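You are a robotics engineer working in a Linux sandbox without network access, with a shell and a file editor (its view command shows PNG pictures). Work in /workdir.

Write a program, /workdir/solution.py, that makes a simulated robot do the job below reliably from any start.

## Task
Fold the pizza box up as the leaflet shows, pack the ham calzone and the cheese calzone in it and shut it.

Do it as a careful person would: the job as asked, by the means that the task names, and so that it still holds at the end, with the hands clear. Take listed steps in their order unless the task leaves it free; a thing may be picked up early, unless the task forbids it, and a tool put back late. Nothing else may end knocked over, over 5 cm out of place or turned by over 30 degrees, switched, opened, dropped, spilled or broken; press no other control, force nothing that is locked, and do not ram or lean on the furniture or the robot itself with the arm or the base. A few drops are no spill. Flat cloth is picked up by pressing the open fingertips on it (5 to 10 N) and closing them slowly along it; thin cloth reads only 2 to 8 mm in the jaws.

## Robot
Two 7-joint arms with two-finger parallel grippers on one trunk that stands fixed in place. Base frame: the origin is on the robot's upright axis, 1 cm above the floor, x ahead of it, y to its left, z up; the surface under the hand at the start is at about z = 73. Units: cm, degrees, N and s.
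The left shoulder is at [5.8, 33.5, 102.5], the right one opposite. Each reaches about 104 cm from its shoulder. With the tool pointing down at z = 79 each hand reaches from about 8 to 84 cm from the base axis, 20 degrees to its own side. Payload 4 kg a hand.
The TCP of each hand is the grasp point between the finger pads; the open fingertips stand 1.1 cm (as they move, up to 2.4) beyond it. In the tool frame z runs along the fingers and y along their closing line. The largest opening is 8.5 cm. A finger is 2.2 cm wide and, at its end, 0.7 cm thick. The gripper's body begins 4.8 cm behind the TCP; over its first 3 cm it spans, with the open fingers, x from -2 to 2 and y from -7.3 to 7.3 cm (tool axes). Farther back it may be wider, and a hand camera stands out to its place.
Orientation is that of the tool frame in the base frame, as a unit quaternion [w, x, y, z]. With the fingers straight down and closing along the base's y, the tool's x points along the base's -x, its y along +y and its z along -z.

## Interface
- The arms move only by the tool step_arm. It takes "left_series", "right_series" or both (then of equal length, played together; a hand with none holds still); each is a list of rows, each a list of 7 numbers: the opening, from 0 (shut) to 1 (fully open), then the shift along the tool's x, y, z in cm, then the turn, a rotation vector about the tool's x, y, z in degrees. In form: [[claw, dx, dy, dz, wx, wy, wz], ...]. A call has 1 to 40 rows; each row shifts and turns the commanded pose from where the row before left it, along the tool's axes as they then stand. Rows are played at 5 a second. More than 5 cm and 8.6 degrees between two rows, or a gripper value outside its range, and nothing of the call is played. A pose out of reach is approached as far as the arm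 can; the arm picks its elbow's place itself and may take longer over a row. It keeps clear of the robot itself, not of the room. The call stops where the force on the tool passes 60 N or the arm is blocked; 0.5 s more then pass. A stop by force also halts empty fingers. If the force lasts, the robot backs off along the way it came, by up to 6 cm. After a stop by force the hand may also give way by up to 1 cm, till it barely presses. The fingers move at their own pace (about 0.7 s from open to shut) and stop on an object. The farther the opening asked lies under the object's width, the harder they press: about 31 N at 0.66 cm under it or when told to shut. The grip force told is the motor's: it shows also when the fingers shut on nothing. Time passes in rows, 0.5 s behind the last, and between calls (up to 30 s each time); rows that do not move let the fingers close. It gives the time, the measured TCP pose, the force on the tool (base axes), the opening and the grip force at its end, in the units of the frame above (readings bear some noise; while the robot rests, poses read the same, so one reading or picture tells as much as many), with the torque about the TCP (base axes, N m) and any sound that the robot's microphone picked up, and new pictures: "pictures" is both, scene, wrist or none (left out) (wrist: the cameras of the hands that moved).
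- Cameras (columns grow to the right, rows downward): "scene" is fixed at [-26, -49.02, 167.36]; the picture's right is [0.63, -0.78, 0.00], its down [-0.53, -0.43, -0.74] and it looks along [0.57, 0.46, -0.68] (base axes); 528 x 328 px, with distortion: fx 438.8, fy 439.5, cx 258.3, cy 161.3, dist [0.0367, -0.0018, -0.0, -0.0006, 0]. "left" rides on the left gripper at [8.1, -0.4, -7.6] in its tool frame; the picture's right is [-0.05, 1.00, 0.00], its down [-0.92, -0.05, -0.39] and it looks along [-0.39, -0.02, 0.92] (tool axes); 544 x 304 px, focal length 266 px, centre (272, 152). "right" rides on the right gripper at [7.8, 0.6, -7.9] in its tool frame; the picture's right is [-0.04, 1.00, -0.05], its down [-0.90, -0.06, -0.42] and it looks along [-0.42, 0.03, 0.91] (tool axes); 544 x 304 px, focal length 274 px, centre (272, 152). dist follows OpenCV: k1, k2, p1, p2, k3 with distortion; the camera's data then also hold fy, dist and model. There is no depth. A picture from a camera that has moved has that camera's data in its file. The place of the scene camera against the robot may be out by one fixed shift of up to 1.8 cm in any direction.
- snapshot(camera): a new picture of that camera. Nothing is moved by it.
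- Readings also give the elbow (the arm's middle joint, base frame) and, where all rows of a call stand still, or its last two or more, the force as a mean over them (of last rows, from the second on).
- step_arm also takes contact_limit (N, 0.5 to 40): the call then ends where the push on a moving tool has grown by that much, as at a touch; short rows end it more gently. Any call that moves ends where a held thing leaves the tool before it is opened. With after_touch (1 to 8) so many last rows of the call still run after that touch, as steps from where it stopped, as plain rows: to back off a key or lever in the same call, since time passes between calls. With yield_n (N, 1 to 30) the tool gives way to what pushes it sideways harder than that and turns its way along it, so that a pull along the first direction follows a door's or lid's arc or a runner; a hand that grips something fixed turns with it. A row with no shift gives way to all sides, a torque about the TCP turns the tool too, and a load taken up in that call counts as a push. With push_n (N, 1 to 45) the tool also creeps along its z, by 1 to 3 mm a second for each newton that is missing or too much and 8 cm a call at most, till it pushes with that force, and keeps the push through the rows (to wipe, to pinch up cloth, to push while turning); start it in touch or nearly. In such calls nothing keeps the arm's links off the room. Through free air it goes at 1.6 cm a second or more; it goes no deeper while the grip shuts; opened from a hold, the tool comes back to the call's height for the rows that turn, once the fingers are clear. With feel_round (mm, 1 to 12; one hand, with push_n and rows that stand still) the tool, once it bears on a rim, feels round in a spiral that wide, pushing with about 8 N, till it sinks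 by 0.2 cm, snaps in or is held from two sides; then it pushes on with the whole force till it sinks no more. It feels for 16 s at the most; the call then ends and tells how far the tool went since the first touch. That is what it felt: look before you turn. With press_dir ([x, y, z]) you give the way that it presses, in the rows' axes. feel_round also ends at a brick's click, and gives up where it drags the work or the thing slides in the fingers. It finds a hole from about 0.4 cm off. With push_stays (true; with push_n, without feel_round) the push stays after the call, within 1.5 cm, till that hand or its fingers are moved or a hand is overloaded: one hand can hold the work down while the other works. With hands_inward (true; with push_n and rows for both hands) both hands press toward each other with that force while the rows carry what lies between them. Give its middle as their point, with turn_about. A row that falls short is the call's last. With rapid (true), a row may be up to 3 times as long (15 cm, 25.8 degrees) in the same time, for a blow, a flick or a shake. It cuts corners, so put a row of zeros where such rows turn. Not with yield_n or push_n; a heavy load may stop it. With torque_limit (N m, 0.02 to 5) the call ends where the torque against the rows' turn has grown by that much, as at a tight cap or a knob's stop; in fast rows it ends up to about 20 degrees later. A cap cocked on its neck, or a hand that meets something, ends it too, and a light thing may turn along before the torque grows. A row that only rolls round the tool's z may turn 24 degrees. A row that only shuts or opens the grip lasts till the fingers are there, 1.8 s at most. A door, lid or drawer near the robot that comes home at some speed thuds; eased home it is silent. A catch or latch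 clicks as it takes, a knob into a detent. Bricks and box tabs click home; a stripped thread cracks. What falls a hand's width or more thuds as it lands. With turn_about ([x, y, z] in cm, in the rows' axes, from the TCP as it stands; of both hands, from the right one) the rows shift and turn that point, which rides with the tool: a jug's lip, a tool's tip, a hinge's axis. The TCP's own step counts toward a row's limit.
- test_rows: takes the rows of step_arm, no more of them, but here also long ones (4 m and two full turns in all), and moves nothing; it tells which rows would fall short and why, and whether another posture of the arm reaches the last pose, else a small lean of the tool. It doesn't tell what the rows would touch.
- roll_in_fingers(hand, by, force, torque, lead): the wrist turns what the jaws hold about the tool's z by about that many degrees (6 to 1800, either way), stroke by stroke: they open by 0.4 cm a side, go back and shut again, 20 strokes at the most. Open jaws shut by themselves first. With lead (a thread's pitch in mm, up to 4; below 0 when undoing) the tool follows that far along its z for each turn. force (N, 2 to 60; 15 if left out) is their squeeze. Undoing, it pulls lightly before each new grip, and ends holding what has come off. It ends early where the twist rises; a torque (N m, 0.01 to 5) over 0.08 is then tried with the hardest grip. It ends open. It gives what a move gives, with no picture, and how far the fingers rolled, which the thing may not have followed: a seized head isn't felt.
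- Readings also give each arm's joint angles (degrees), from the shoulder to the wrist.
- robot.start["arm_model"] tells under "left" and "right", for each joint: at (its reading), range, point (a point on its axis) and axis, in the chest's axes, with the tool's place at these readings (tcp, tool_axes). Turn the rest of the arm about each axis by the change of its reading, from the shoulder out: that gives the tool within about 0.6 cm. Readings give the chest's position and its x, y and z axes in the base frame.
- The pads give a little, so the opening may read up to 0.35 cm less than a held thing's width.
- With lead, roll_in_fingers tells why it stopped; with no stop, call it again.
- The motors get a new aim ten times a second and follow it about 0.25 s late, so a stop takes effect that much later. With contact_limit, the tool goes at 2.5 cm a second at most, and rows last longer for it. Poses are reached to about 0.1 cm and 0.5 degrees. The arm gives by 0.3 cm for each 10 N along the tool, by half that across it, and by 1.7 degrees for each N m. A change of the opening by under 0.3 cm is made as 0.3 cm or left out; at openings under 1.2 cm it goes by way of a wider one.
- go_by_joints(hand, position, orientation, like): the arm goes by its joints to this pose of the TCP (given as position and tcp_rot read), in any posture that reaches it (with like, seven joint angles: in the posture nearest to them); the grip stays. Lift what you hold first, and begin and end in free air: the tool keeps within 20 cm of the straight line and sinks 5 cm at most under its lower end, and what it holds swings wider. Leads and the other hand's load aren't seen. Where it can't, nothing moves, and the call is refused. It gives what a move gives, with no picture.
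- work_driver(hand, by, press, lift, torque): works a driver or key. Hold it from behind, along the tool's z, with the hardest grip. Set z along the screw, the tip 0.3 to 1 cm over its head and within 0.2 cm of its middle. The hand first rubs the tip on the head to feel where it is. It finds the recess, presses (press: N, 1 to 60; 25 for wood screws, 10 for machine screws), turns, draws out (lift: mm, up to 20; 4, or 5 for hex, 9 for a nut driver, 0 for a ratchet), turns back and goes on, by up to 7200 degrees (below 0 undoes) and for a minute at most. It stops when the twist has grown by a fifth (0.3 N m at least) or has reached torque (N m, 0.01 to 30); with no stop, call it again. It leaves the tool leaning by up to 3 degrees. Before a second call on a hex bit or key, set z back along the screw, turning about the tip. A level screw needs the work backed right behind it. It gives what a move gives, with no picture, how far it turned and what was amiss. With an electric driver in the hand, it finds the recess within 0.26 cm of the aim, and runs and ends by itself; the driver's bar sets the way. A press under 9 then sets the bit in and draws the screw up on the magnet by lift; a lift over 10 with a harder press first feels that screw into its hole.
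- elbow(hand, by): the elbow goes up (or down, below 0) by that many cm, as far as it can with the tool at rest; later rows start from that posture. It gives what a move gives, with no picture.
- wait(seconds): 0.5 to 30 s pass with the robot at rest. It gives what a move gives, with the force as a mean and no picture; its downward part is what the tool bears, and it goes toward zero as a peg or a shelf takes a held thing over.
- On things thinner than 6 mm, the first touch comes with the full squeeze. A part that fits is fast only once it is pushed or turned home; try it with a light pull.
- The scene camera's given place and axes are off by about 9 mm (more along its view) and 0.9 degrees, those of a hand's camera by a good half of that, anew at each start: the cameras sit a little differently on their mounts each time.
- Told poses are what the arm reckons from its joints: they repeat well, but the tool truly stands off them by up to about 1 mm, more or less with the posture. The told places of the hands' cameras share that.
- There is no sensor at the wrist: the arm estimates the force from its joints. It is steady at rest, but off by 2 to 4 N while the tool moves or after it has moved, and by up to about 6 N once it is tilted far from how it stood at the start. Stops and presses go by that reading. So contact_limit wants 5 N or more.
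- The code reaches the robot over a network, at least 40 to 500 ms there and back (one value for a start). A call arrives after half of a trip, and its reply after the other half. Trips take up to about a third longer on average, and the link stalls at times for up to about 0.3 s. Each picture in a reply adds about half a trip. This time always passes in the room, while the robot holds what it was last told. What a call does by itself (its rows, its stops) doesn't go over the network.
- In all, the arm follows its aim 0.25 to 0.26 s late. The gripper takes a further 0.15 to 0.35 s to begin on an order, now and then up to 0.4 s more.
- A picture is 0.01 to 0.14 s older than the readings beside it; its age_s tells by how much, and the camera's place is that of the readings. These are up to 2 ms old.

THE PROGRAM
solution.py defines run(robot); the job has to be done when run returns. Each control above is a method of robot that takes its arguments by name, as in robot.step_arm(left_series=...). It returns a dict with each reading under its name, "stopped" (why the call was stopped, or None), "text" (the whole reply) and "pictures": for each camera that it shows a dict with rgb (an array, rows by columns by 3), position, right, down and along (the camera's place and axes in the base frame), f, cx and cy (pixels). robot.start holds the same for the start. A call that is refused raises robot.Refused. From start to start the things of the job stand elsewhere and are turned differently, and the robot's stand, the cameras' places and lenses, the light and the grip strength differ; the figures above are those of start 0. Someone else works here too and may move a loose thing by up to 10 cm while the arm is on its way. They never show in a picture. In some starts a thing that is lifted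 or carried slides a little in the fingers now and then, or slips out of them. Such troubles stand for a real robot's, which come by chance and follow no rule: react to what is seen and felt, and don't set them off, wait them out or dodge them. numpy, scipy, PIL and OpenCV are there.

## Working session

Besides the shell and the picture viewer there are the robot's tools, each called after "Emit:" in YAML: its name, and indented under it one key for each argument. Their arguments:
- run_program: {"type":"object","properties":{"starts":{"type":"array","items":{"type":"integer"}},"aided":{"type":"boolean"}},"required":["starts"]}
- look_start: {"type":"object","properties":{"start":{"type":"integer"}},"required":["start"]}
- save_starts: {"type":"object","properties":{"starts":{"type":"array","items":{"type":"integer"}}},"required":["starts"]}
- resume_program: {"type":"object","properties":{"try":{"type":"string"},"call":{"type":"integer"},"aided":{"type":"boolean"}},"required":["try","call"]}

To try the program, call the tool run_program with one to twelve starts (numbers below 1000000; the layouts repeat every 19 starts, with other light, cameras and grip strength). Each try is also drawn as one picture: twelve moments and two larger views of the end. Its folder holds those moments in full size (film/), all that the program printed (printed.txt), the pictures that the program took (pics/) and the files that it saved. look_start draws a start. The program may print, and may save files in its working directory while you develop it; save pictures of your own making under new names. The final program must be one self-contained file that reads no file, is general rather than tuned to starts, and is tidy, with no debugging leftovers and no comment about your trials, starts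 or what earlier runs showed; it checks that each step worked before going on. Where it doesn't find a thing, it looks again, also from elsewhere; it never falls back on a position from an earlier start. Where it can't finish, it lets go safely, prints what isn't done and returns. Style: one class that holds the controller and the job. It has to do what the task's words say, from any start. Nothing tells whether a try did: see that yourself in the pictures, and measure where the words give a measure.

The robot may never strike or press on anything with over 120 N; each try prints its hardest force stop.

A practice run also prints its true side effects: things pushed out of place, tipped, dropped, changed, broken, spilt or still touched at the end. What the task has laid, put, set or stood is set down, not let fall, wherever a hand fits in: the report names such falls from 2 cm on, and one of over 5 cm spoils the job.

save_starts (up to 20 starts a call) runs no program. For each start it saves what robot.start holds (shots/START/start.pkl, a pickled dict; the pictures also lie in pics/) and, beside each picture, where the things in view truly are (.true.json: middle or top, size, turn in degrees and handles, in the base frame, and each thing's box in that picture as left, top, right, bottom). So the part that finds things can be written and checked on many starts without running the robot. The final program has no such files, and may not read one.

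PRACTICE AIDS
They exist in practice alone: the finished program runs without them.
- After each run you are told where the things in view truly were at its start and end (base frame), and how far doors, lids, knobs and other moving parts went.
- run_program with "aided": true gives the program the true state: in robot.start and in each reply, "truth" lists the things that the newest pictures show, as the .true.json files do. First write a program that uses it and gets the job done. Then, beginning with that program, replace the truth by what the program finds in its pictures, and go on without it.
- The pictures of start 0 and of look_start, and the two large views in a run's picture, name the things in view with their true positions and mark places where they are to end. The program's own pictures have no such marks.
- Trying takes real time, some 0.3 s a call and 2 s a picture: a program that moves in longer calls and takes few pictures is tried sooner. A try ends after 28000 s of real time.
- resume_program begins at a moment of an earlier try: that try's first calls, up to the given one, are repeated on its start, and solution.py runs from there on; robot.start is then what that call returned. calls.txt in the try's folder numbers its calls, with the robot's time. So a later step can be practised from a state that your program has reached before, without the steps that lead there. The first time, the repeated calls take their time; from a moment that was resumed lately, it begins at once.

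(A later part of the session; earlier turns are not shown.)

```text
truly, at the start (base frame, cm): pizza box middle [39.6, 21.5, 73.2], turned 8.0 degrees; ham calzone middle [32.0, -9.4, 75.3], turned 131.0 degrees; pizza box inside top [39.5, 21.7, 73.4], turned 8.0 degrees; cheese calzone middle [38.2, -5.9, 75.3], turned -63.0 degrees; baking board middle [35.6, -6.9, 73.5], turned -93.0 degrees; pizza box inner wall middle [41.6, 6.9, 73.2], turned to 0.0 degrees (shut 90.0, open 0.0); pizza box right lid wing middle [45.7, 41.9, 73.2], turned to 0.0 degrees (shut 90.0, open 0.0); pizza box wall top middle [41.3, 9.3, 73.2], turned to 0.0 degrees (shut 90.0, open 0.0); pizza box right front ear middle [50.6, 12.9, 73.2], turned to -0.0 degrees (shut 90.0, open 0.0); pizza box right back ear middle [47.9, 32.5, 73.2], turned to 0.0 degrees (shut 90.0, open 0.0); pizza box lid middle [36.9, 40.4, 73.2], turned to 0.0 degrees (shut 90.0, open 0.0); pizza box front wall middle [40.9, 11.8, 73.2], turned to -0.0 degrees (shut 90.0, open 0.0); pizza box back wall middle [38.2, 31.2, 73.2], turned to -0.0 degrees (shut 90.0, open 0.0); pizza box lid flap middle [35.7, 49.2, 73.2], turned to 0.0 degrees (shut 90.0, open 0.0); pizza box right side middle [49.3, 22.8, 73.2], turned to 0.0 degrees (shut 90.0, open 0.0); pizza box left lid wing middle [28.2, 39.5, 73.2], turned to 0.0 degrees (shut 90.0, open 0.0)
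truly, at the end (base frame, cm): pizza box middle [40.9, 17.5, 108.1], turned -90.0 degrees; ham calzone middle [32.0, -9.4, 75.3], turned 131.0 degrees; pizza box inside top [41.1, 17.5, 108.2], turned -90.0 degrees; cheese calzone middle [38.2, -5.9, 75.3], turned -63.0 degrees; pizza box wall top middle [33.6, 16.8, 112.5], turned to 59.2 degrees (shut 90.0, open 0.0); pizza box inner wall middle [33.9, 17.1, 110.6], turned to 120.1 degrees (shut 90.0, open 0.0); pizza box front wall middle [33.3, 17.2, 110.3], turned to 90.6 degrees (shut 90.0, open 0.0); pizza box left front ear middle [33.7, 22.1, 111.2], turned to 90.0 degrees (shut 90.0, open 0.0); pizza box left side middle [41.0, 24.8, 111.5], turned to 87.7 degrees (shut 90.0, open 0.0); pizza box right side middle [40.9, 9.5, 109.0], turned to 87.7 degrees (shut 90.0, open 0.0); pizza box left back ear middle [48.6, 22.3, 111.2], turned to 82.3 degrees (shut 90.0, open 0.0); pizza box right back ear middle [48.6, 11.8, 109.4], turned to 81.0 degrees (shut 90.0, open 0.0); pizza box back wall middle [50.8, 17.4, 108.2], turned to 2.4 degrees (shut 90.0, open 0.0); pizza box left lid wing middle [60.4, 26.1, 109.7], turned to 1.2 degrees (shut 90.0, open 0.0); pizza box lid middle [60.1, 17.4, 108.2], turned to -2.6 degrees (shut 90.0, open 0.0); box leaflet middle [58.0, 36.7, 86.3], turned -161.0 degrees
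truly, parts that move: pizza box inner wall turns from 90 (shut) to 0 (open) degrees: 0 at the start, 0 to 154.3 on the way, 120.1 at the end; pizza box right lid wing turns from 90 (shut) to 0 (open) degrees: 0 at the start, 0 to 2.8 on the way, 2.8 at the end; pizza box wall top turns from 90 (shut) to 0 (open) degrees: 0 at the start, 0 to 68.2 on the way, 59.2 at the end; pizza box right front ear turns from 90 (shut) to 0 (open) degrees: -0 at the start, -25.2 to 150.3 on the way, 90 at the end; pizza box right back ear turns from 90 (shut) to 0 (open) degrees: 0 at the start, -25.2 to 149.8 on the way, 81 at the end; pizza box lid turns from 90 (shut) to 0 (open) degrees: 0 at the start, -2.6 to 11.8 on the way, -2.6 at the end; pizza box front wall turns from 90 (shut) to 0 (open) degrees: -0 at the start, -0.1 to 90.7 on the way, 90.6 at the end; pizza box back wall turns from 90 (shut) to 0 (open) degrees: -0 at the start, -0.9 to 70.9 on the way, 2.4 at the end

start 28: the program ran to its end; ended at 602 s after 248 calls; force stops 0; side effects: pizza box front is still touched; pizza box inner is still touched; picture: runs/058_start28/film.png
truly, at the start (base frame, cm): pizza box middle [60.4, 13.9, 73.3], turned 9.0 degrees; ham calzone middle [70.4, -17.6, 75.4], turned -117.0 degrees; pizza box inside top [60.4, 14.1, 73.5], turned 9.0 degrees; cheese calzone middle [60.5, -12.8, 75.4], turned 69.0 degrees; pizza box left back ear middle [49.2, 22.1, 73.3], turned to 0.0 degrees (shut 90.0, open 0.0); pizza box left lid wing middle [48.7, 31.8, 73.3], turned to 0.0 degrees (shut 90.0, open 0.0); pizza box back wall middle [58.9, 23.6, 73.3], turned to -0.0 degrees (shut 90.0, open 0.0); pizza box lid middle [57.5, 32.8, 73.3], turned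 to 0.0 degrees (shut 90.0, open 0.0); pizza box left side middle [50.7, 12.4, 73.3], turned to 0.0 degrees (shut 90.0, open 0.0); pizza box lid flap middle [56.2, 41.6, 73.3], turned to 0.0 degrees (shut 90.0, open 0.0); pizza box right back ear middle [68.6, 25.1, 73.3], turned to 0.0 degrees (shut 90.0, open 0.0); pizza box right lid wing middle [66.2, 34.4, 73.3], turned to 0.0 degrees (shut 90.0, open 0.0); pizza box left front ear middle [52.2, 2.5, 73.3], turned to -0.0 degrees (shut 90.0, open 0.0); pizza box right side middle [70.1, 15.4, 73.3], turned to 0.0 degrees (shut 90.0, open 0.0); pizza box front wall middle [61.9, 4.2, 73.3], turned to -0.0 degrees (shut 90.0, open 0.0); pizza box wall top middle [62.3, 1.8, 73.3], turned to 0.0 degrees (shut 90.0, open 0.0)
truly, at the end (base frame, cm): pizza box middle [36.0, -37.1, 92.6], turned -120.0 degrees; ham calzone middle [70.4, -17.6, 75.4], turned -117.0 degrees; pizza box inside top [36.1, -37.3, 92.7], turned -120.0 degrees; cheese calzone middle [60.5, -12.8, 75.4], turned 69.0 degrees; pizza box left front ear middle [30.7, -31.6, 97.7], turned to 90.0 degrees (shut 90.0, open 0.0); pizza box inner wall middle [29.0, -35.1, 94.4], turned to 119.7 degrees (shut 90.0, open 0.0); pizza box front wall middle [28.6, -34.6, 94.2], turned to 90.6 degrees (shut 90.0, open 0.0); pizza box wall top middle [28.1, -36.1, 95.9], turned to 59.6 degrees (shut 90.0, open 0.0); pizza box left side middle [38.1, -33.5, 99.4], turned to 87.7 degrees (shut 90.0, open 0.0); baking board middle [65.1, -15.8, 73.7], turned -96.0 degrees; pizza box right side middle [32.4, -43.2, 88.8], turned to 87.7 degrees (shut 90.0, open 0.0); pizza box left lid wing middle [52.2, -30.0, 90.3], turned to -1.0 degrees (shut 90.0, open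 0.0); pizza box back wall middle [43.9, -40.1, 91.0], turned to -70.4 degrees (shut 90.0, open 0.0); pizza box lid flap middle [53.2, -31.4, 78.1], turned to -1.3 degrees (shut 90.0, open 0.0); pizza box lid middle [48.8, -35.7, 84.4], turned to -8.3 degrees (shut 90.0, open 0.0); pizza box right lid wing middle [45.7, -41.1, 78.1], turned to -0.7 degrees (shut 90.0, open 0.0)
truly, parts that move: pizza box left back ear turns from 90 (shut) to 0 (open) degrees: 0 at the start, -27.9 to 154.7 on the way, 84 at the end; pizza box left lid wing turns from 90 (shut) to 0 (open) degrees: 0 at the start, -1 to 0 on the way, -1 at the end; pizza box back wall turns from 90 (shut) to 0 (open) degrees: -0 at the start, -70.4 to 5.6 on the way, -70.4 at the end; pizza box lid turns from 90 (shut) to 0 (open) degrees: 0 at the start, -11.5 to 2.1 on the way, -8.3 at the end; pizza box left side turns from 90 (shut) to 0 (open) degrees: 0 at the start, 0 to 146.8 on the way, 87.7 at the end; pizza box lid flap turns from 90 (shut) to 0 (open) degrees: 0 at the start, -1.3 to 0 on the way, -1.3 at the end; pizza box right back ear turns from 90 (shut) to 0 (open) degrees: 0 at the start, -15.2 to 155.8 on the way, 85.8 at the end; pizza box right lid wing turns from 90 (shut) to 0 (open) degrees: 0 at the start, -0.8 to 0 on the way, -0.7 at the end

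start 29: the program ran to its end; ended at 919 s after 424 calls; force stops 0; side effects: none; picture: runs/058_start29/film.png
truly, at the start (base frame, cm): pizza box middle [50.1, 11.2, 73.7], turned -59.0 degrees; ham calzone middle [65.9, -8.0, 75.9], turned -34.0 degrees; pizza box inside top [50.3, 11.3, 73.8], turned -59.0 degrees; cheese calzone middle [74.9, -9.8, 75.9], turned 115.0 degrees; pizza box right front ear middle [46.6, -2.4, 73.7], turned to -0.0 degrees (shut 90.0, open 0.0); pizza box left back ear middle [53.4, 24.7, 73.7], turned to 0.0 degrees (shut 90.0, open 0.0); pizza box left side middle [45.0, 19.6, 73.7], turned to 0.0 degrees (shut 90.0, open 0.0); baking board middle [70.3, -9.8, 74.1], turned -98.0 degrees; pizza box right side middle [55.2, 2.8, 73.7], turned to 0.0 degrees (shut 90.0, open 0.0); pizza box left lid wing middle [62.2, 28.8, 73.7], turned to 0.0 degrees (shut 90.0, open 0.0); pizza box back wall middle [58.5, 16.3, 73.7], turned to -0.0 degrees (shut 90.0, open 0.0); pizza box left front ear middle [36.5, 14.4, 73.7], turned to -0.0 degrees (shut 90.0, open 0.0); pizza box inner wall middle [37.5, 3.6, 73.7], turned to -0.0 degrees (shut 90.0, open 0.0); pizza box wall top middle [39.6, 4.8, 73.7], turned to -0.0 degrees (shut 90.0, open 0.0); pizza box front wall middle [41.7, 6.1, 73.7], turned to -0.0 degrees (shut 90.0, open 0.0); pizza box lid middle [66.5, 21.1, 73.7], turned to 0.0 degrees (shut 90.0, open 0.0)
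truly, at the end (base frame, cm): pizza box inside top [46.2, -2.8, 73.8], turned -17.0 degrees; pizza box lid middle [46.3, -2.3, 78.1], turned to 92.4 degrees (shut 90.0, open 0.0); pizza box wall top middle [44.0, -10.0, 78.0], turned to 92.8 degrees (shut 90.0, open 0.0); pizza box lid flap middle [44.2, -9.2, 76.4], turned to 86.9 degrees (shut 90.0, open 0.0); pizza box left lid wing middle [39.3, -0.5, 76.4], turned to 87.5 degrees (shut 90.0, open 0.0); pizza box inner wall middle [44.1, -9.7, 75.8], turned to 86.3 degrees (shut 90.0, open 0.0); pizza box front wall middle [43.9, -10.3, 75.8], turned to 89.3 degrees (shut 90.0, open 0.0); pizza box left side middle [38.8, -0.8, 75.8], turned to 89.8 degrees (shut 90.0, open 0.0); pizza box right lid wing middle [53.2, -4.7, 76.4], turned to 87.5 degrees (shut 90.0, open 0.0); pizza box right side middle [53.4, -5.2, 75.8], turned to 89.8 degrees (shut 90.0, open 0.0); pizza box back wall middle [48.3, 4.5, 75.8], turned to 87.0 degrees (shut 90.0, open 0.0); baking board middle [70.3, -9.8, 74.1], turned -98.0 degrees
truly, parts that move: pizza box right front ear turns from 90 (shut) to 0 (open) degrees: -0 at the start, -23.9 to 152.7 on the way, 89.5 at the end; pizza box left back ear turns from 90 (shut) to 0 (open) degrees: 0 at the start, -40.5 to 152.6 on the way, 89.3 at the end; pizza box left side turns from 90 (shut) to 0 (open) degrees: 0 at the start, 0 to 149.9 on the way, 89.8 at the end; pizza box right side turns from 90 (shut) to 0 (open) degrees: 0 at the start, 0 to 144.9 on the way, 89.8 at the end; pizza box left lid wing turns from 90 (shut) to 0 (open) degrees: 0 at the start, 0 to 160 on the way, 87.5 at the end; pizza box back wall turns from 90 (shut) to 0 (open) degrees: -0 at the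 start, -0.5 to 90.6 on the way, 87 at the end; pizza box left front ear turns from 90 (shut) to 0 (open) degrees: -0 at the start, -40.6 to 154 on the way, 89.5 at the end; pizza box inner wall turns from 90 (shut) to 0 (open) degrees: -0 at the start, -0 to 154.3 on the way, 86.3 at the end

start 30: the program ran to its end; ended at 611 s after 299 calls; force stops 0; side effects: the hand isn't clear of pizza box; picture: runs/058_start30/film.png
truly, at the start (base frame, cm): pizza box middle [55.8, 26.3, 73.3], turned -97.0 degrees; ham calzone middle [54.7, 5.8, 75.4], turned -32.0 degrees; pizza box inside top [56.0, 26.3, 73.5], turned -97.0 degrees; cheese calzone middle [62.5, 2.2, 75.4], turned -91.0 degrees; pizza box left front ear middle [47.0, 37.2, 73.3], turned to -0.0 degrees (shut 90.0, open 0.0); pizza box left side middle [57.0, 36.1, 73.3], turned to 0.0 degrees (shut 90.0, open 0.0); pizza box front wall middle [46.1, 27.5, 73.3], turned to -0.0 degrees (shut 90.0, open 0.0); pizza box wall top middle [43.6, 27.8, 73.3], turned to -0.0 degrees (shut 90.0, open 0.0); pizza box inner wall middle [41.2, 28.1, 73.3], turned to -0.0 degrees (shut 90.0, open 0.0); pizza box left back ear middle [66.7, 34.9, 73.3], turned to 0.0 degrees (shut 90.0, open 0.0); pizza box back wall middle [65.6, 25.2, 73.3], turned to -0.0 degrees (shut 90.0, open 0.0); pizza box right front ear middle [44.7, 17.8, 73.3], turned to -0.0 degrees (shut 90.0, open 0.0); pizza box right side middle [54.7, 16.6, 73.3], turned to 0.0 degrees (shut 90.0, open 0.0); pizza box left lid wing middle [76.2, 32.8, 73.3], turned to 0.0 degrees (shut 90.0, open 0.0); pizza box right back ear middle [64.4, 15.4, 73.3], turned to 0.0 degrees (shut 90.0, open 0.0); pizza box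 lid middle [74.8, 24.1, 73.3], turned to 0.0 degrees (shut 90.0, open 0.0)
truly, at the end (base frame, cm): pizza box middle [54.5, 29.5, 73.3], turned -83.0 degrees; ham calzone middle [54.7, 5.8, 75.4], turned -32.0 degrees; pizza box inside top [54.6, 29.5, 73.5], turned -83.0 degrees; cheese calzone middle [62.5, 2.2, 75.4], turned -91.0 degrees; pizza box front wall middle [44.7, 28.2, 73.4], turned to 0.7 degrees (shut 90.0, open 0.0); pizza box inner wall middle [42.0, 27.9, 75.6], turned to 85.7 degrees (shut 90.0, open 0.0); pizza box wall top middle [42.2, 27.9, 73.4], turned to 6.3 degrees (shut 90.0, open 0.0); pizza box right front ear middle [45.6, 20.0, 75.4], turned to -4.3 degrees (shut 90.0, open 0.0); pizza box left front ear middle [45.4, 34.0, 75.9], turned to 65.1 degrees (shut 90.0, open 0.0); pizza box right side middle [55.5, 21.5, 75.5], turned to 78.1 degrees (shut 90.0, open 0.0); pizza box left side middle [53.4, 37.5, 75.5], turned to 80.0 degrees (shut 90.0, open 0.0); pizza box right back ear middle [62.8, 24.8, 75.9], turned to 82.8 degrees (shut 90.0, open 0.0); pizza box left back ear middle [61.3, 36.1, 75.9], turned to 82.7 degrees (shut 90.0, open 0.0); pizza box back wall middle [64.2, 30.7, 73.3], turned to -0.1 degrees (shut 90.0, open 0.0); baking board middle [57.7, 4.9, 73.7], turned 88.0 degrees; pizza box lid middle [73.4, 31.9, 73.3], turned to 0.1 degrees (shut 90.0, open 0.0)
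truly, parts that move: pizza box left front ear turns from 90 (shut) to 0 (open) degrees: -0 at the start, -28 to 144.1 on the way, 65.1 at the end; pizza box left side turns from 90 (shut) to 0 (open) degrees: 0 at the start, 0 to 146.8 on the way, 80 at the end; pizza box front wall turns from 90 (shut) to 0 (open) degrees: -0 at the start, -0.1 to 5.4 on the way, 0.7 at the end; pizza box wall top turns from 90 (shut) to 0 (open) degrees: -0 at the start, -0 to 19.1 on the way, 6.3 at the end; pizza box inner wall turns from 90 (shut) to 0 (open) degrees: -0 at the start, -0 to 154.7 on the way, 85.7 at the end; pizza box left back ear turns from 90 (shut) to 0 (open) degrees: 0 at the start, -28 to 150.9 on the way, 82.7 at the end; pizza box back wall turns from 90 (shut) to 0 (open) degrees: -0 at the start, -0.1 to 8.2 on the way, -0.1 at the end; pizza box right front ear turns from 90 (shut) to 0 (open) degrees: -0 at the start, -16.9 to -0 on the way, -4.3 at the end

start 32: the program ran to its end; ended at 394 s after 200 calls; force stops 0; side effects: pizza box is still touched; picture: runs/058_start32/film.png
truly, at the start (base frame, cm): pizza box middle [56.8, 14.8, 73.4], turned -101.0 degrees; ham calzone middle [70.0, -11.2, 75.5], turned 156.0 degrees; pizza box inside top [56.9, 14.8, 73.6], turned -101.0 degrees; cheese calzone middle [81.3, -9.4, 75.5], turned -67.0 degrees; pizza box left front ear middle [48.9, 26.4, 73.4], turned to -0.0 degrees (shut 90.0, open 0.0); pizza box front wall middle [47.1, 16.7, 73.4], turned to -0.0 degrees (shut 90.0, open 0.0); pizza box wall top middle [44.7, 17.2, 73.4], turned to -0.0 degrees (shut 90.0, open 0.0); pizza box inner wall middle [42.3, 17.7, 73.4], turned to -0.0 degrees (shut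 90.0, open 0.0); pizza box left side middle [58.7, 24.4, 73.4], turned to 0.0 degrees (shut 90.0, open 0.0); pizza box right side middle [54.8, 5.2, 73.4], turned to 0.0 degrees (shut 90.0, open 0.0); baking board middle [75.4, -11.7, 73.8], turned 98.0 degrees; pizza box right back ear middle [64.4, 3.3, 73.4], turned to 0.0 degrees (shut 90.0, open 0.0); pizza box right front ear middle [45.0, 7.2, 73.4], turned to -0.0 degrees (shut 90.0, open 0.0); pizza box left back ear middle [68.3, 22.5, 73.4], turned to 0.0 degrees (shut 90.0, open 0.0); pizza box back wall middle [66.4, 12.9, 73.4], turned to -0.0 degrees (shut 90.0, open 0.0); pizza box right lid wing middle [74.0, 2.3, 73.4], turned to 0.0 degrees (shut 90.0, open 0.0)
truly, at the end (base frame, cm): pizza box middle [57.5, 15.2, 73.4], turned -101.0 degrees; ham calzone middle [70.0, -11.2, 75.5], turned 156.0 degrees; pizza box inside top [57.7, 15.2, 73.6], turned -101.0 degrees; cheese calzone middle [81.3, -9.4, 75.5], turned -67.0 degrees; pizza box inner wall middle [43.0, 18.0, 73.5], turned to 0.2 degrees (shut 90.0, open 0.0); pizza box wall top middle [45.4, 17.5, 73.5], turned to 0.1 degrees (shut 90.0, open 0.0); pizza box front wall middle [47.9, 17.0, 73.5], turned to 0.1 degrees (shut 90.0, open 0.0); pizza box right back ear middle [64.1, 7.9, 76.2], turned to 78.5 degrees (shut 90.0, open 0.0); pizza box right side middle [56.0, 7.1, 75.5], turned to 72.7 degrees (shut 90.0, open 0.0); pizza box back wall middle [67.2, 13.4, 73.5], turned to 0.0 degrees (shut 90.0, open 0.0); pizza box right front ear middle [48.9, 11.0, 76.3], turned to 82.5 degrees (shut 90.0, open 0.0); pizza box left front ear middle [51.2, 22.1, 76.3], turned to 86.6 degrees (shut 90.0, open 0.0); pizza box left side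 middle [59.0, 23.3, 75.5], turned to 74.2 degrees (shut 90.0, open 0.0); pizza box lid middle [76.3, 11.7, 73.5], turned to -0.0 degrees (shut 90.0, open 0.0); pizza box right lid wing middle [75.0, 3.0, 73.5], turned to 0.0 degrees (shut 90.0, open 0.0); pizza box left lid wing middle [78.2, 20.4, 73.5], turned to 0.0 degrees (shut 90.0, open 0.0)
truly, parts that move: pizza box left front ear turns from 90 (shut) to 0 (open) degrees: -0 at the start, -26.1 to 151.3 on the way, 86.6 at the end; pizza box front wall turns from 90 (shut) to 0 (open) degrees: -0 at the start, -0 to 0.1 on the way, 0.1 at the end; pizza box wall top turns from 90 (shut) to 0 (open) degrees: -0 at the start, -0.1 to 0.1 on the way, 0.1 at the end; pizza box inner wall turns from 90 (shut) to 0 (open) degrees: -0 at the start, -0 to 0.2 on the way, 0.2 at the end; pizza box left side turns from 90 (shut) to 0 (open) degrees: 0 at the start, 0 to 145.7 on the way, 74.2 at the end; pizza box right side turns from 90 (shut) to 0 (open) degrees: 0 at the start, 0 to 146.8 on the way, 72.7 at the end; pizza box right back ear turns from 90 (shut) to 0 (open) degrees: 0 at the start, -28 to 145.5 on the way, 78.5 at the end; pizza box right front ear turns from 90 (shut) to 0 (open) degrees: -0 at the start, -28 to 152.5 on the way, 82.5 at the end

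start 33: the program ran to its end; ended at 1150 s after 499 calls; force stops 0; side effects: calzone broken; picture: runs/058_start33/film.png
truly, at the start (base frame, cm): pizza box middle [52.1, 37.0, 74.9], turned -87.0 degrees; ham calzone middle [56.0, 7.6, 77.0], turned 169.0 degrees; pizza box inside top [52.3, 37.0, 75.0], turned -87.0 degrees; cheese calzone middle [59.8, 17.0, 77.0], turned 32.0 degrees; pizza box left side middle [51.7, 46.8, 74.9], turned to 0.0 degrees (shut 90.0, open 0.0); pizza box left front ear middle [41.6, 46.4, 74.9], turned to -0.0 degrees (shut 90.0, open 0.0); pizza box left back ear middle [61.4, 47.2, 74.9], turned to 0.0 degrees (shut 90.0, open 0.0); pizza box front wall middle [42.3, 36.6, 74.9], turned to -0.0 degrees (shut 90.0, open 0.0); pizza box wall top middle [39.8, 36.5, 74.9], turned to -0.0 degrees (shut 90.0, open 0.0); pizza box inner wall middle [37.3, 36.4, 74.9], turned to -0.0 degrees (shut 90.0, open 0.0); pizza box back wall middle [61.9, 37.5, 74.9], turned to -0.0 degrees (shut 90.0, open 0.0); pizza box left lid wing middle [71.1, 46.7, 74.9], turned to 0.0 degrees (shut 90.0, open 0.0); pizza box lid middle [71.2, 37.9, 74.9], turned to -0.0 degrees (shut 90.0, open 0.0); pizza box right side middle [52.5, 27.2, 74.9], turned to 0.0 degrees (shut 90.0, open 0.0); pizza box right front ear middle [42.5, 26.8, 74.9], turned to -0.0 degrees (shut 90.0, open 0.0)
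truly, at the end (base frame, cm): pizza box middle [46.2, 36.6, 74.9], turned -34.0 degrees; ham calzone middle [48.9, 35.1, 76.3], turned -125.0 degrees; pizza box inside top [46.3, 36.8, 75.0], turned -34.0 degrees; cheese calzone middle [43.9, 38.6, 76.3], turned 57.0 degrees; pizza box lid flap middle [54.6, 49.0, 92.8], turned to 51.3 degrees (shut 90.0, open 0.0); pizza box left lid wing middle [46.9, 50.5, 85.5], turned to 89.3 degrees (shut 90.0, open 0.0); pizza box lid middle [53.6, 47.6, 84.7], turned to 22.3 degrees (shut 90.0, open 0.0); pizza box right lid wing middle [59.1, 42.2, 85.5], turned to 78.6 degrees (shut 90.0, open 0.0); pizza box left back ear middle [46.0, 45.6, 77.0], turned to 89.6 degrees (shut 90.0, open 0.0); baking board middle [53.6, 10.5, 75.3], turned 172.0 degrees; pizza box back wall middle [51.4, 44.2, 76.4], turned to 46.4 degrees (shut 90.0, open 0.0); pizza box right back ear middle [55.8, 39.2, 77.9], turned to 86.7 degrees (shut 90.0, open 0.0); pizza box left side middle [39.9, 40.9, 77.0], turned to 89.7 degrees (shut 90.0, open 0.0); pizza box right front ear middle [48.1, 23.3, 76.6], turned to -8.6 degrees (shut 90.0, open 0.0); pizza box wall top middle [42.1, 30.5, 79.2], turned to 92.2 degrees (shut 90.0, open 0.0); pizza box right side middle [53.4, 31.8, 76.8], turned to 61.5 degrees (shut 90.0, open 0.0)
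truly, parts that move: pizza box left side turns from 90 (shut) to 0 (open) degrees: 0 at the start, 0 to 146.7 on the way, 89.7 at the end; pizza box left front ear turns from 90 (shut) to 0 (open) degrees: -0 at the start, -27.9 to 157.8 on the way, 89.5 at the end; pizza box left back ear turns from 90 (shut) to 0 (open) degrees: 0 at the start, -27.9 to 154.2 on the way, 89.6 at the end; pizza box front wall turns from 90 (shut) to 0 (open) degrees: -0 at the start, -0 to 90.9 on the way, 89.3 at the end; pizza box wall top turns from 90 (shut) to 0 (open) degrees: -0 at the start, -0 to 94.4 on the way, 92.2 at the end; pizza box inner wall turns from 90 (shut) to 0 (open) degrees: -0 at the start, -0 to 154.5 on the way, 86.8 at the end; pizza box back wall turns from 90 (shut) to 0 (open) degrees: -0 at the start, -0.2 to 64.4 on the way, 46.4 at the end; pizza box left lid wing turns from 90 (shut) to 0 (open) degrees: 0 at the start, 0 to 160.6 on the way, 89.3 at the end
```

```bash
cd /workdir; python3 dev/brief.py
```

```text
--- 058 20 L1:
   23 step t=58.6 r[4.6 1.6 0.5] F[ 1 -3  3]  #  {'stopped': 'stopped in row 5 (right hand): the arm was blocked (hand on something outside); the comman', 'stops so far': '1'}
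   25 step t=62.5 r[4.2 2.1 0.6] F[ 1 -3  3]  #  {'stopped': 'stopped in row 5 (right hand): the arm was blocked (hand on something outside); the comman', 'stops so far': '2'}
   80MOVE[62,27,-71]
   98 step t=208.4 r[ 3.7 -2.9  0.5] F[ 0 -3  5]  #  {'stopped': 'stopped in row 5 (right hand): the arm was blocked; the commanded pose is now the measured', 'stops so far': '3'}
   113 step t=236.6 r[3.4 1.3 0.8] F[-1 -2  3]  #  {'stopped': 'stopped in row 5 (right hand): the arm was blocked; the commanded pose is now the measured', 'stops so far': '4'}
   115 step t=240.5 r[3.2 1.8 0.8] F[ 0 -2  3]  #  {'stopped': 'stopped in row 5 (right hand): the arm was blocked; the commanded pose is now the measured', 'stops so far': '5'}
   131 step t=271.8 r[ 2.8 -1.7  0.7] F[-1 -3  4]  #  {'stopped': 'stopped in row 5 (right hand): the arm was blocked; the commanded pose is now the measured', 'stops so far': '6'}
   <tra143 0.81 [0.8, 1.3, 8.7] >
   !! 143 the box is not where it was < take_places track_box track_box
   <ins146 0.89 [0.1, 0.0, 0.4] RFE=33/-6> 149MOVE[61,32,-102] <ins160 0.85 [0.1, 0.1, 0.3] RFE=33/-6>
   167 step t=349.5 r[ 2.7 -2.7  1.1] F[ 2 -2  2]  #  {'stopped': 'stopped in row 5 (right hand): the arm was blocked; the commanded pose is now the measured', 'stops so far': '7'}
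   177turn_ear:c7
   183 step t=387.5 r[-1.1  4.2  1. ] F[ 2 -1  2]  #  {'stopped': 'stopped in row 5 (right hand): the arm was blocked; the commanded pose is now the measured', 'stops so far': '8'}
   185 step t=391.4 r[-1.6  4.6  1. ] F[ 2 -2  2]  #  {'stopped': 'stopped in row 5 (right hand): the arm was blocked; the commanded pose is now the measured', 'stops so far': '9'}
   <ins244 0.90 [0.1, 0.1, 0.2] FW=93/43>
   249 step t=519.3 r[2.2 4.1 0.6] F[ 1 -2  4]  # RS=66 {'stopped': 'stopped in row 5 (right hand): the arm was blocked (hand on something outside); the comman', 'stops so far': '10'}
   251 step t=523.2 r[1.7 4.4 0.7] F[ 2 -2  4]  # RS=65 {'stopped': 'stopped in row 5 (right hand): the arm was blocked (hand on something outside); the comman', 'stops so far': '11'}
   275 step t=563.8 r[ 5.1 -6.7  4.9] F[ 4 -3  4]  # LS=90 RS=89 LFE=106 RFE=114 FW=91 WT=80 IW=14 {'stopped': 'stopped in row 5 (right hand): the arm was blocked; the commanded pose is now the measured', 'stops s
   277 step t=567.9 r[ 4.8 -6.5  4.9] F[ 1 -1  3]  # LS=88 LFE=102 RFE=108 WT=76 IW=22 {'stopped': 'stopped in row 6 (right hand): the arm was blocked; the commanded pose is now the measured', 'stops so far': '13'
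   !! 284 the tabs did not click home < roll_inner_wall seat_tabs
   <ins289 0.84 [0.0, 0.1, 0.3] WT=35/51 IW=81/43>
   295 step t=601.0 r[1.9 2.8 1. ] F[ 2 -1  3]  #  {'stopped': 'stopped in row 5 (right hand): the arm was blocked; the commanded pose is now the measured', 'stops so far': '14'}
   297 step t=604.9 r[1.4 3.2 1. ] F[1 0 2]  #  {'stopped': 'stopped in row 5 (right hand): the arm was blocked; the commanded pose is now the measured', 'stops so far': '15'}
   319 step t=639.9 r[ 4.5 -8.1  5.1] F[ 2 -2  4]  # WT=65 IW=115 {'stopped': 'stopped in row 5 (right hand): the arm was blocked; the commanded pose is now the measured', 'stops so far': '16'}
   321 step t=643.8 r[ 4.3 -8.5  4.9] F[ 1 -2  2]  #  {'stopped': 'stopped in row 5 (right hand): the arm was blocked; the commanded pose is now the measured', 'stops so far': '17'}
   !! 323 the holding hand does not bear on the box < roll_inner_wall seat_tabs pin
  
--- 058 21 L2: 40side1:c6 68MOVE[59,22,-29]
   85 step t=237.1 r[ 4.1 -3.3  0.4] F[-1 -3  2]  #  {'stopped': 'stopped in row 5 (right hand): the arm was blocked; the commanded pose is now the measured', 'stops so far': '1'}
   126 step t=322.8 r[ 0.  -3.   0.5] F[-1 -2  0]  #  {'stopped': 'stopped in row 5 (right hand): the arm was blocked (hand on something outside); the comman', 'stops so far': '2'}
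   !! 213 the tabs did not click home < roll_inner_wall seat_tabs
   !! 249 the tabs did not click home < roll_inner_wall seat_tabs
   <ins254 0.74 [1.0, 3.9, 90.5] FW=64/91 WT=6/58 IW=83/121> <tra256 0.09 [8.2, 0.1, 90.1] >
   !! 256 the box is not where it was < take_places track_box track_box
  
--- 058 22 L3:
   23 step t=60.2 r[-4.9  1.3  0.6] F[ 2 -1  2]  #  {'stopped': 'stopped in row 5 (right hand): the arm was blocked (hand on something outside); the comman', 'stops so far': '1'}
   78 step t=170.8 r[ 4.  -3.2  0.4] F[ 0 -2  2]  #  {'stopped': 'stopped in row 5 (right hand): the arm was blocked; the commanded pose is now the measured', 'stops so far': '2'}
   93 step t=200.0 r[-3.9 -2.7  0.5] F[2 0 1]  #  {'stopped': 'stopped in row 5 (right hand): the arm was blocked; the commanded pose is now the measured', 'stops so far': '3'}
   201 step t=409.0 r[-1.7 -7.3  3.4] F[0 2 1] w1.61 g0 pin[ 0.   0.1 -0.4]  # LS=90 RS=90 FW=90 WT=95 IW=86 {'heard': 'click, click', 'stops so far': '3'}
   214MOVE[64,28,146] 302MOVE[51,19,6] <tra344 0.87 [0.4, 2.6, 3.2] >
   !! 344 the box is not where it was < track_box track_box
   351MOVE[54,15,-40] 384MOVE[58,7,101] 401pack
   !! 410 a calzone slipped from the fingers < pack_one pack_one
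   419pack 439pack <ins477 0.87 [0.0, 1.1, 0.3] BW=102/87 LID=80/93> DONE 477 1031.5 BW=102/87 LID=80/93 FL=90/86
--- 058 23 L4:
   23 step t=68.1 r[-3.5 -0.   0.5] F[-1 -2  2]  #  {'stopped': 'stopped in row 5 (right hand): the arm was blocked; the commanded pose is now the measured', 'stops so far': '1'}
   <ins68 0.93 [0.0, 0.0, 0.6] RS=38/0> <tra71 0.57 [0.7, 0.4, 1.6] >
   74 step t=176.1 r[-1.   0.7  0.7] F[-2 -2  1]  # LS=70 {'stopped': 'stopped in row 5 (right hand): the arm was blocked (hand on something outside); the comman', 'stops so far': '2'}
   <ins87 0.92 [0.0, 0.0, 0.4] RS=36/0> <tra90 0.64 [1.1, 0.3, 2.4] >
   93 step t=214.3 r[-2.5 -0.4  0.5] F[-1 -2  2]  #  {'stopped': 'stopped in row 5 (right hand): the arm was blocked; the commanded pose is now the measured', 'stops so far': '3'}
   <tra98 0.52 [1.6, 0.2, 2.5] >
   !! 98 the box is not where it was < track_box track_box
   <ins103 0.94 [0.0, 0.0, 0.6] RS=42/0>
   !! 106 the box is not where it was < take_places track_box track_box
   <ins109 0.93 [0.0, 0.0, 0.6] RS=37/0> <tra112 0.60 [1.1, 0.3, 2.5] >
   115 step t=251.9 r[-2.4 -0.4  0.5] F[-2 -1  0]  #  {'stopped': 'stopped in row 5 (right hand): the arm was blocked; the commanded pose is now the measured', 'stops so far': '4'}
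   <tra120 0.49 [1.7, 0.1, 2.5] >
   !! 120 the box is not where it was < track_box track_box
  
--- 058 24 L5: 128MOVE[57,15,-49]
   !! 212 the tabs did not click home < roll_inner_wall seat_tabs
   <ins217 0.92 [0.1, 0.3, 0.3] WT=8/52 IW=78/37> click 255MOVE[62,31,160] 343MOVE[61,10,11] <tra384 0.70 [0.1, 0.6, 0.5] > 397pack 416pack
   !! 427 a calzone slipped from the fingers < pack_one pack_one
   435pack
   !! 439 a calzone is not where it was < pack_one pack_one
  
--- 058 25 L6: click <ins197 0.88 [0.0, 0.4, 0.4] WT=14/93>
   REFUSED go_by_joints gaps 5.3/5.3/9.0 5.7/5.6/18.5
   !! 227 the tabs did not click home < roll_inner_wall seat_tabs
   237 step t=502.1 r[ 2.8 17.4  0.8] F[ 0 -4  2]  #  {'stopped': 'stopped in row 5 (right hand): the arm was blocked; the commanded pose is now the measured', 'stops so far': '1'}
   284flap:c7
   289 step t=606.3 r[ 0.6 15.8  0.8] F[ 0 -3  1]  #  {'stopped': 'stopped in row 5 (right hand): the arm was blocked; the commanded pose is now the measured', 'stops so far': '2'}
   291 step t=610.3 r[ 0.5 16.2  0.8] F[ 0 -4  0]  #  {'stopped': 'stopped in row 5 (right hand): the arm was blocked; the commanded pose is now the measured', 'stops so far': '3'}
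   <ins353 0.80 [0.0, 0.0, 0.7] LID=19/-2> <ins355 0.76 [0.0, 0.1, 0.7] BW=8/17 LID=19/-2 FL=57/0> 357pack <ins376 0.81 [0.1, 0.0, 0.3] BW=8/17 LID=19/-2> 378pack
   !! 389 a calzone slipped from the fingers < pack_one pack_one
   <ins394 0.73 [0.1, 0.1, 0.2] BW=8/17 LID=19/-2 FL=57/0> 400pack
   !! 411 a calzone slipped from the fingers < pack_one pack_one
  
--- 058 26 L7: 121MOVE[34,22,-53]
   !! 149 the finger finds no hold on the card's edge < crease_inner_wall bear_on_edge
   !! 230 the tabs did not click home < roll_inner_wall seat_tabs
   <ins241 0.25 [16.3, 11.7, 14.5] LS=78/88 FW=35/91 WT=11/59 IW=85/120>
   Traceback (most recent call last):
     File "solution.py", line 1519, in run
       try: main(robot)
     File "solution.py", line 1525, in main
       s.do_job(); log('DONE',s.robot.n,s.reading['t'],s.ferr(['back','lid','flap']))
     File "solution.py", line 1398, in do_job
       self.fold(stage)
     File "solution.py", line 1374, in fold
       self.inspect(stage)
     File "solution.py", line 1502, in inspect
       try: return super().inspect(creases)
     File "solution.py", line 1041, in inspect
       raise RuntimeError("the box cannot be found")
   RuntimeError: the box cannot be found
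  
--- 058 28 L9:
   !! 201 the tabs did not click home < roll_inner_wall seat_tabs
   <ins206 0.86 [0.1, 0.2, 0.2] WT=35/20>
   !! 236 the tabs did not click home < roll_inner_wall seat_tabs
   <ins241 0.75 [27.0, 12.3, 165.0] FW=48/91 WT=10/59 IW=79/120> 245MOVE[64,-16,-186] <tra247 0.33 [26.1, 23.5, 65.7] >
   !! 247 the box is not where it was < make_reachable track_box track_box
  
--- 058 29 L10: click
   207 step t=456.8 r[ 3.6 17.6  0.6] F[ 1 -1  3]  #  {'stopped': 'stopped in row 5 (right hand): the arm was blocked (hand on something outside); the comman', 'stops so far': '1'}
   259 step t=558.1 r[ 0.4 15.6  0.6] F[ 1 -1  4]  #  {'stopped': 'stopped in row 5 (right hand): the arm was blocked (hand on something outside); the comman', 'stops so far': '2'}
   !! 276 the finger finds no hold on the card's edge < raise_panel bear_on_edge
   288 step t=606.2 r[-1.  15.8  0.8] F[0 0 2]  #  {'stopped': 'stopped in row 5 (right hand): the arm was blocked; the commanded pose is now the measured', 'stops so far': '3'}
   342MOVE[46,-2,-17] 363pack 387pack <ins424 0.90 [0.1, 1.0, 0.4] LID=81/92> DONE 424 918.4 LID=81/92 FL=90/87
--- 058 30 L11:
   24 step t=59.8 r[ 3.4 -0.2  0.8] F[0 1 2]  #  {'stopped': 'stopped in row 5 (right hand): the arm was blocked; the commanded pose is now the measured', 'stops so far': '1'}
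   !! 45 the work is out of reach < take_places
   51MOVE[59,33,-67] <tra93 0.89 [0.2, 0.6, 0.0] >
   96 step t=211.4 r[ 4.1 -3.6  0.6] F[ 1 -1  3]  #  {'stopped': 'stopped in row 5 (right hand): the arm was blocked (hand on something outside); the comman', 'stops so far': '2'}
   111 step t=241.5 r[ 2.8 -2.2  1. ] F[1 0 2]  #  {'stopped': 'stopped in row 5 (right hand): the arm was blocked (hand on something outside); the comman', 'stops so far': '3'}
   113 step t=245.5 r[ 2.6 -1.8  1.1] F[ 1 -1  2]  #  {'stopped': 'stopped in row 5 (right hand): the arm was blocked (hand on something outside); the comman', 'stops so far': '4'}
   <tra125 0.99 [0.0, 0.6, 0.0] >
   128 step t=276.1 r[ 3.  -1.4  0.9] F[2 0 3]  #  {'stopped': 'stopped in row 5 (right hand): the arm was blocked; the commanded pose is now the measured', 'stops so far': '5'}
   130 step t=280.0 r[ 2.8 -1.1  0.9] F[1 0 2]  #  {'stopped': 'stopped in row 5 (right hand): the arm was blocked; the commanded pose is now the measured', 'stops so far': '6'}
   !! 140 the work is out of reach < take_places
   <ins143 0.82 [0.0, 0.1, 0.2] RFE=82/-4>
   148 step t=318.7 r[1.9 3.1 1.1] F[ 1 -1  2]  # RS=72 {'stopped': 'stopped in row 4 (right hand): the arm was blocked; the commanded pose is now the measured', 'stops so far': '7'}
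   150 step t=322.7 r[1.7 3.6 1. ] F[0 1 1]  #  {'stopped': 'stopped in row 5 (right hand): the arm was blocked; the commanded pose is now the measured', 'stops so far': '8'}
   !! 162 the finger finds no hold on the card's edge < crease_inner_wall bear_on_edge
   <ins168 0.83 [0.0, 0.1, 0.2] RFE=82/-4> 168crease_inner_wall:c6
   174 step t=365.9 r[2.6 4.4 1.1] F[2 0 2]  #  {'stopped': 'stopped in row 4 (right hand): the arm was blocked; the commanded pose is now the measured', 'stops so far': '9'}
   176 step t=369.9 r[2.3 5.  1.1] F[2 1 1]  #  {'stopped': 'stopped in row 5 (right hand): the arm was blocked; the commanded pose is now the measured', 'stops so far': '10'}
   <ins197 0.83 [0.1, 0.1, 0.3] RFE=82/-4> 197raise_front:c6
   203 step t=430.1 r[2.6 4.5 1.2] F[2 1 2]  #  {'stopped': 'stopped in row 4 (right hand): the arm was blocked; the commanded pose is now the measured', 'stops so far': '11'}
   205 step t=433.8 r[2.4 5.1 1.1] F[2 0 2]  #  {'stopped': 'stopped in row 4 (right hand): the arm was blocked; the commanded pose is now the measured', 'stops so far': '12'}
   <ins221 0.70 [0.3, 0.2, 0.4] RFE=82/-4 FW=52/0 IW=79/68> 223MOVE[55,28,-80] <ins234 0.63 [0.0, 0.1, 0.1] RFE=82/-4 FW=52/0 IW=79/68>
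   !! 264 the tabs did not click home < roll_inner_wall seat_tabs
   <ins269 0.71 [0.1, 0.1, 0.2] RFE=82/-4 FW=50/0 WT=35/7> <tra277 0.74 [0.3, 0.9, 0.1] >
   !! 298 the tabs did not click home < roll_inner_wall seat_tabs
  
--- 058 32 L13: <ins125 0.88 [0.0, 0.0, 0.2] LFE=66/84>
   !! 157 the finger finds no hold on the card's edge < crease_inner_wall bear_on_edge
   !! 178 the finger finds no hold on the card's edge < crease_inner_wall bear_on_edge
   !! 199 the finger finds no hold on the card's edge < crease_inner_wall bear_on_edge
  
--- 058 33 L14:
   24 step t=64.0 r[3.4 0.  0.6] F[3 0 4]  #  {'stopped': 'stopped in row 5 (right hand): the arm was blocked (hand on something outside); the comman', 'stops so far': '1'}
   !! 45 the work is out of reach < take_places
   53MOVE[47,40,-77]
   97 step t=238.5 r[ 3.2 -3.1  0.8] F[2 0 2]  #  {'stopped': 'stopped in row 5 (right hand): the arm was blocked; the commanded pose is now the measured', 'stops so far': '2'}
   112 step t=269.0 r[ 2.9 -2.4  0.5] F[ 3 -1  3]  # RS=74 {'stopped': 'stopped in row 5 (right hand): the arm was blocked (hand on something outside); the comman', 'stops so far': '3'}
   114 step t=273.1 r[ 2.4 -2.   0.6] F[ 3 -1  3]  #  {'stopped': 'stopped in row 5 (right hand): the arm was blocked (hand on something outside); the comman', 'stops so far': '4'}
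   129 step t=304.3 r[ 2.4 -1.8  0.8] F[ 0 -1  4]  #  {'stopped': 'stopped in row 4 (right hand): the arm was blocked; the commanded pose is now the measured', 'stops so far': '5'}
   !! 139 the work is out of reach < take_places
   <ins142 0.83 [0.0, 0.1, 0.3] RFE=82/-7> 144MOVE[53,40,-85] <ins155 0.83 [0.0, 0.1, 0.0] RFE=82/-7> <ins178 0.83 [0.1, 0.1, 0.2] RFE=82/-7> <ins197 0.88 [0.0, 0.0, 0.3] RFE=85/-10>
   224 step t=511.6 r[ 1.8 -7.3  2.6] F[ 1  1 -1] w1.61 g0 pin[-0.   0.1 -0.4]  # WT=94 IW=86 {'heard': 'click, click', 'stops so far': '5'}
   <ins237 0.70 [0.0, 0.1, 0.0] RS=90/59 RFE=90/-7> 240MOVE[69,46,-255] <tra242 0.68 [0.3, 0.0, 2.4] > <ins252 0.71 [0.0, 0.2, 0.3] RS=90/59>
   257 step t=608.4 r[-2.9 22.1  0.7] F[-3 -1  4]  #  {'stopped': 'stopped in row 4 (right hand): the arm was blocked (hand on something outside); the comman', 'stops so far': '6'}
   278flap:c5 <tra280 0.49 [0.8, 0.5, 2.7] >
   283 step t=669.9 r[-2.2 13.2  0.8] F[-3 -2  6]  #  {'stopped': 'stopped in row 4 (right hand): the arm was blocked (hand on something outside); the comman', 'stops so far': '7'}
   285 step t=673.9 r[-1.8 12.7  0.8] F[-4 -1  4]  #  {'stopped': 'stopped in row 4 (right hand): the arm was blocked (hand on something outside); the comman', 'stops so far': '8'}
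   306wing-1:c7
   313 step t=735.2 r[ 5.  21.3  1. ] F[-3  0  2]  #  {'stopped': 'stopped in row 4 (right hand): the arm was blocked; the commanded pose is now the measured', 'stops so far': '9'}
   315 step t=739.4 r[ 5.4 20.9  1. ] F[-4 -2  5]  #  {'stopped': 'stopped in row 5 (right hand): the arm was blocked (hand on something outside); the comman', 'stops so far': '10'}
   <ins340 0.70 [0.1, 0.2, 0.3] RS=90/59> 343MOVE[51,36,-366] <ins355 0.63 [0.1, 0.0, 0.0] RS=90/59>
   360 step t=844.5 r[-2.6  1.8  0.7] F[-2 -3  3]  #  {'stopped': 'stopped in row 5 (right hand): the arm was blocked (hand on something outside); the comman', 'stops so far': '11'}
   362 step t=848.6 r[-2.4  2.3  0.7] F[-1 -2  2]  #  {'stopped': 'stopped in row 5 (right hand): the arm was blocked (hand on something outside); the comman', 'stops so far': '12'}
   <ins380 0.78 [0.0, 0.0, 0.3] RS=90/59> 384MOVE[46,36,-394] <ins395 0.78 [0.0, 0.0, 0.2] RS=90/59> <ins413 0.72 [0.0, 0.1, 0.1] RS=90/62 RFE=90/-9> <ins417 0.71 [0.0, 0.2, 0.1] RS=90/62 RFE=90/-9> 421pack <ins437 0.72 [0.0, 0.1, 0.1] RFE=90/-9> 439pack
   !! 449 a calzone slipped from the fingers < pack_one pack_one
   <ins454 0.70 [0.0, 0.2, 0.2] RS=90/62 RFE=90/-9> 456pack <ins473 0.71 [0.1, 0.1, 0.1] RFE=90/-9>
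   !! 473 the work is out of reach < take_places
   <ins475 0.74 [0.1, 0.1, 0.1] RFE=90/-9> <ins479 0.73 [0.0, 0.2, 0.2] RS=91/62 RFE=90/-9>
   !! 479 the work is out of reach < take_places
   <ins481 0.73 [0.1, 0.2, 0.1] RS=91/62 RFE=90/-9 BW=37/46 LID=33/22> <ins485 0.73 [0.0, 0.2, 0.3] RS=91/62 RFE=90/-9 BW=37/46 LID=33/22>
   !! 485 the work is out of reach < take_places
   <ins487 0.71 [0.0, 0.2, 0.4] RS=91/62 RFE=90/-9 BW=37/46 LID=33/22> <ins491 0.75 [0.0, 0.2, 0.3] RS=91/62 RFE=90/-9 BW=37/46 LID=33/22>
   !! 491 the work is out of reach < take_places
   <ins493 0.74 [0.0, 0.2, 0.4] RS=91/62 RFE=90/-9 BW=36/46 LID=34/22> <ins497 0.73 [0.0, 0.3, 0.4] RS=91/62 RFE=90/-9 BW=36/46 LID=34/22>
   !! 497 the work is out of reach < take_places
   <ins499 0.74 [0.0, 0.3, 0.3] RS=92/62 RFE=90/-9 BW=36/46 LID=34/22>
   Traceback (most recent call last):
     File "solution.py", line 1519, in run
       try: main(robot)
     File "solution.py", line 1525, in main
       s.do_job(); log('DONE',s.robot.n,s.reading['t'],s.ferr(['back','lid','flap']))
     File "solution.py", line 1399, in do_job
       self.shut()
     File "solution.py", line 1389, in shut
       raise RuntimeError(f"the lid is not shut: {trouble}")
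   RuntimeError: the lid is not shut: the work is out of reach
  
```

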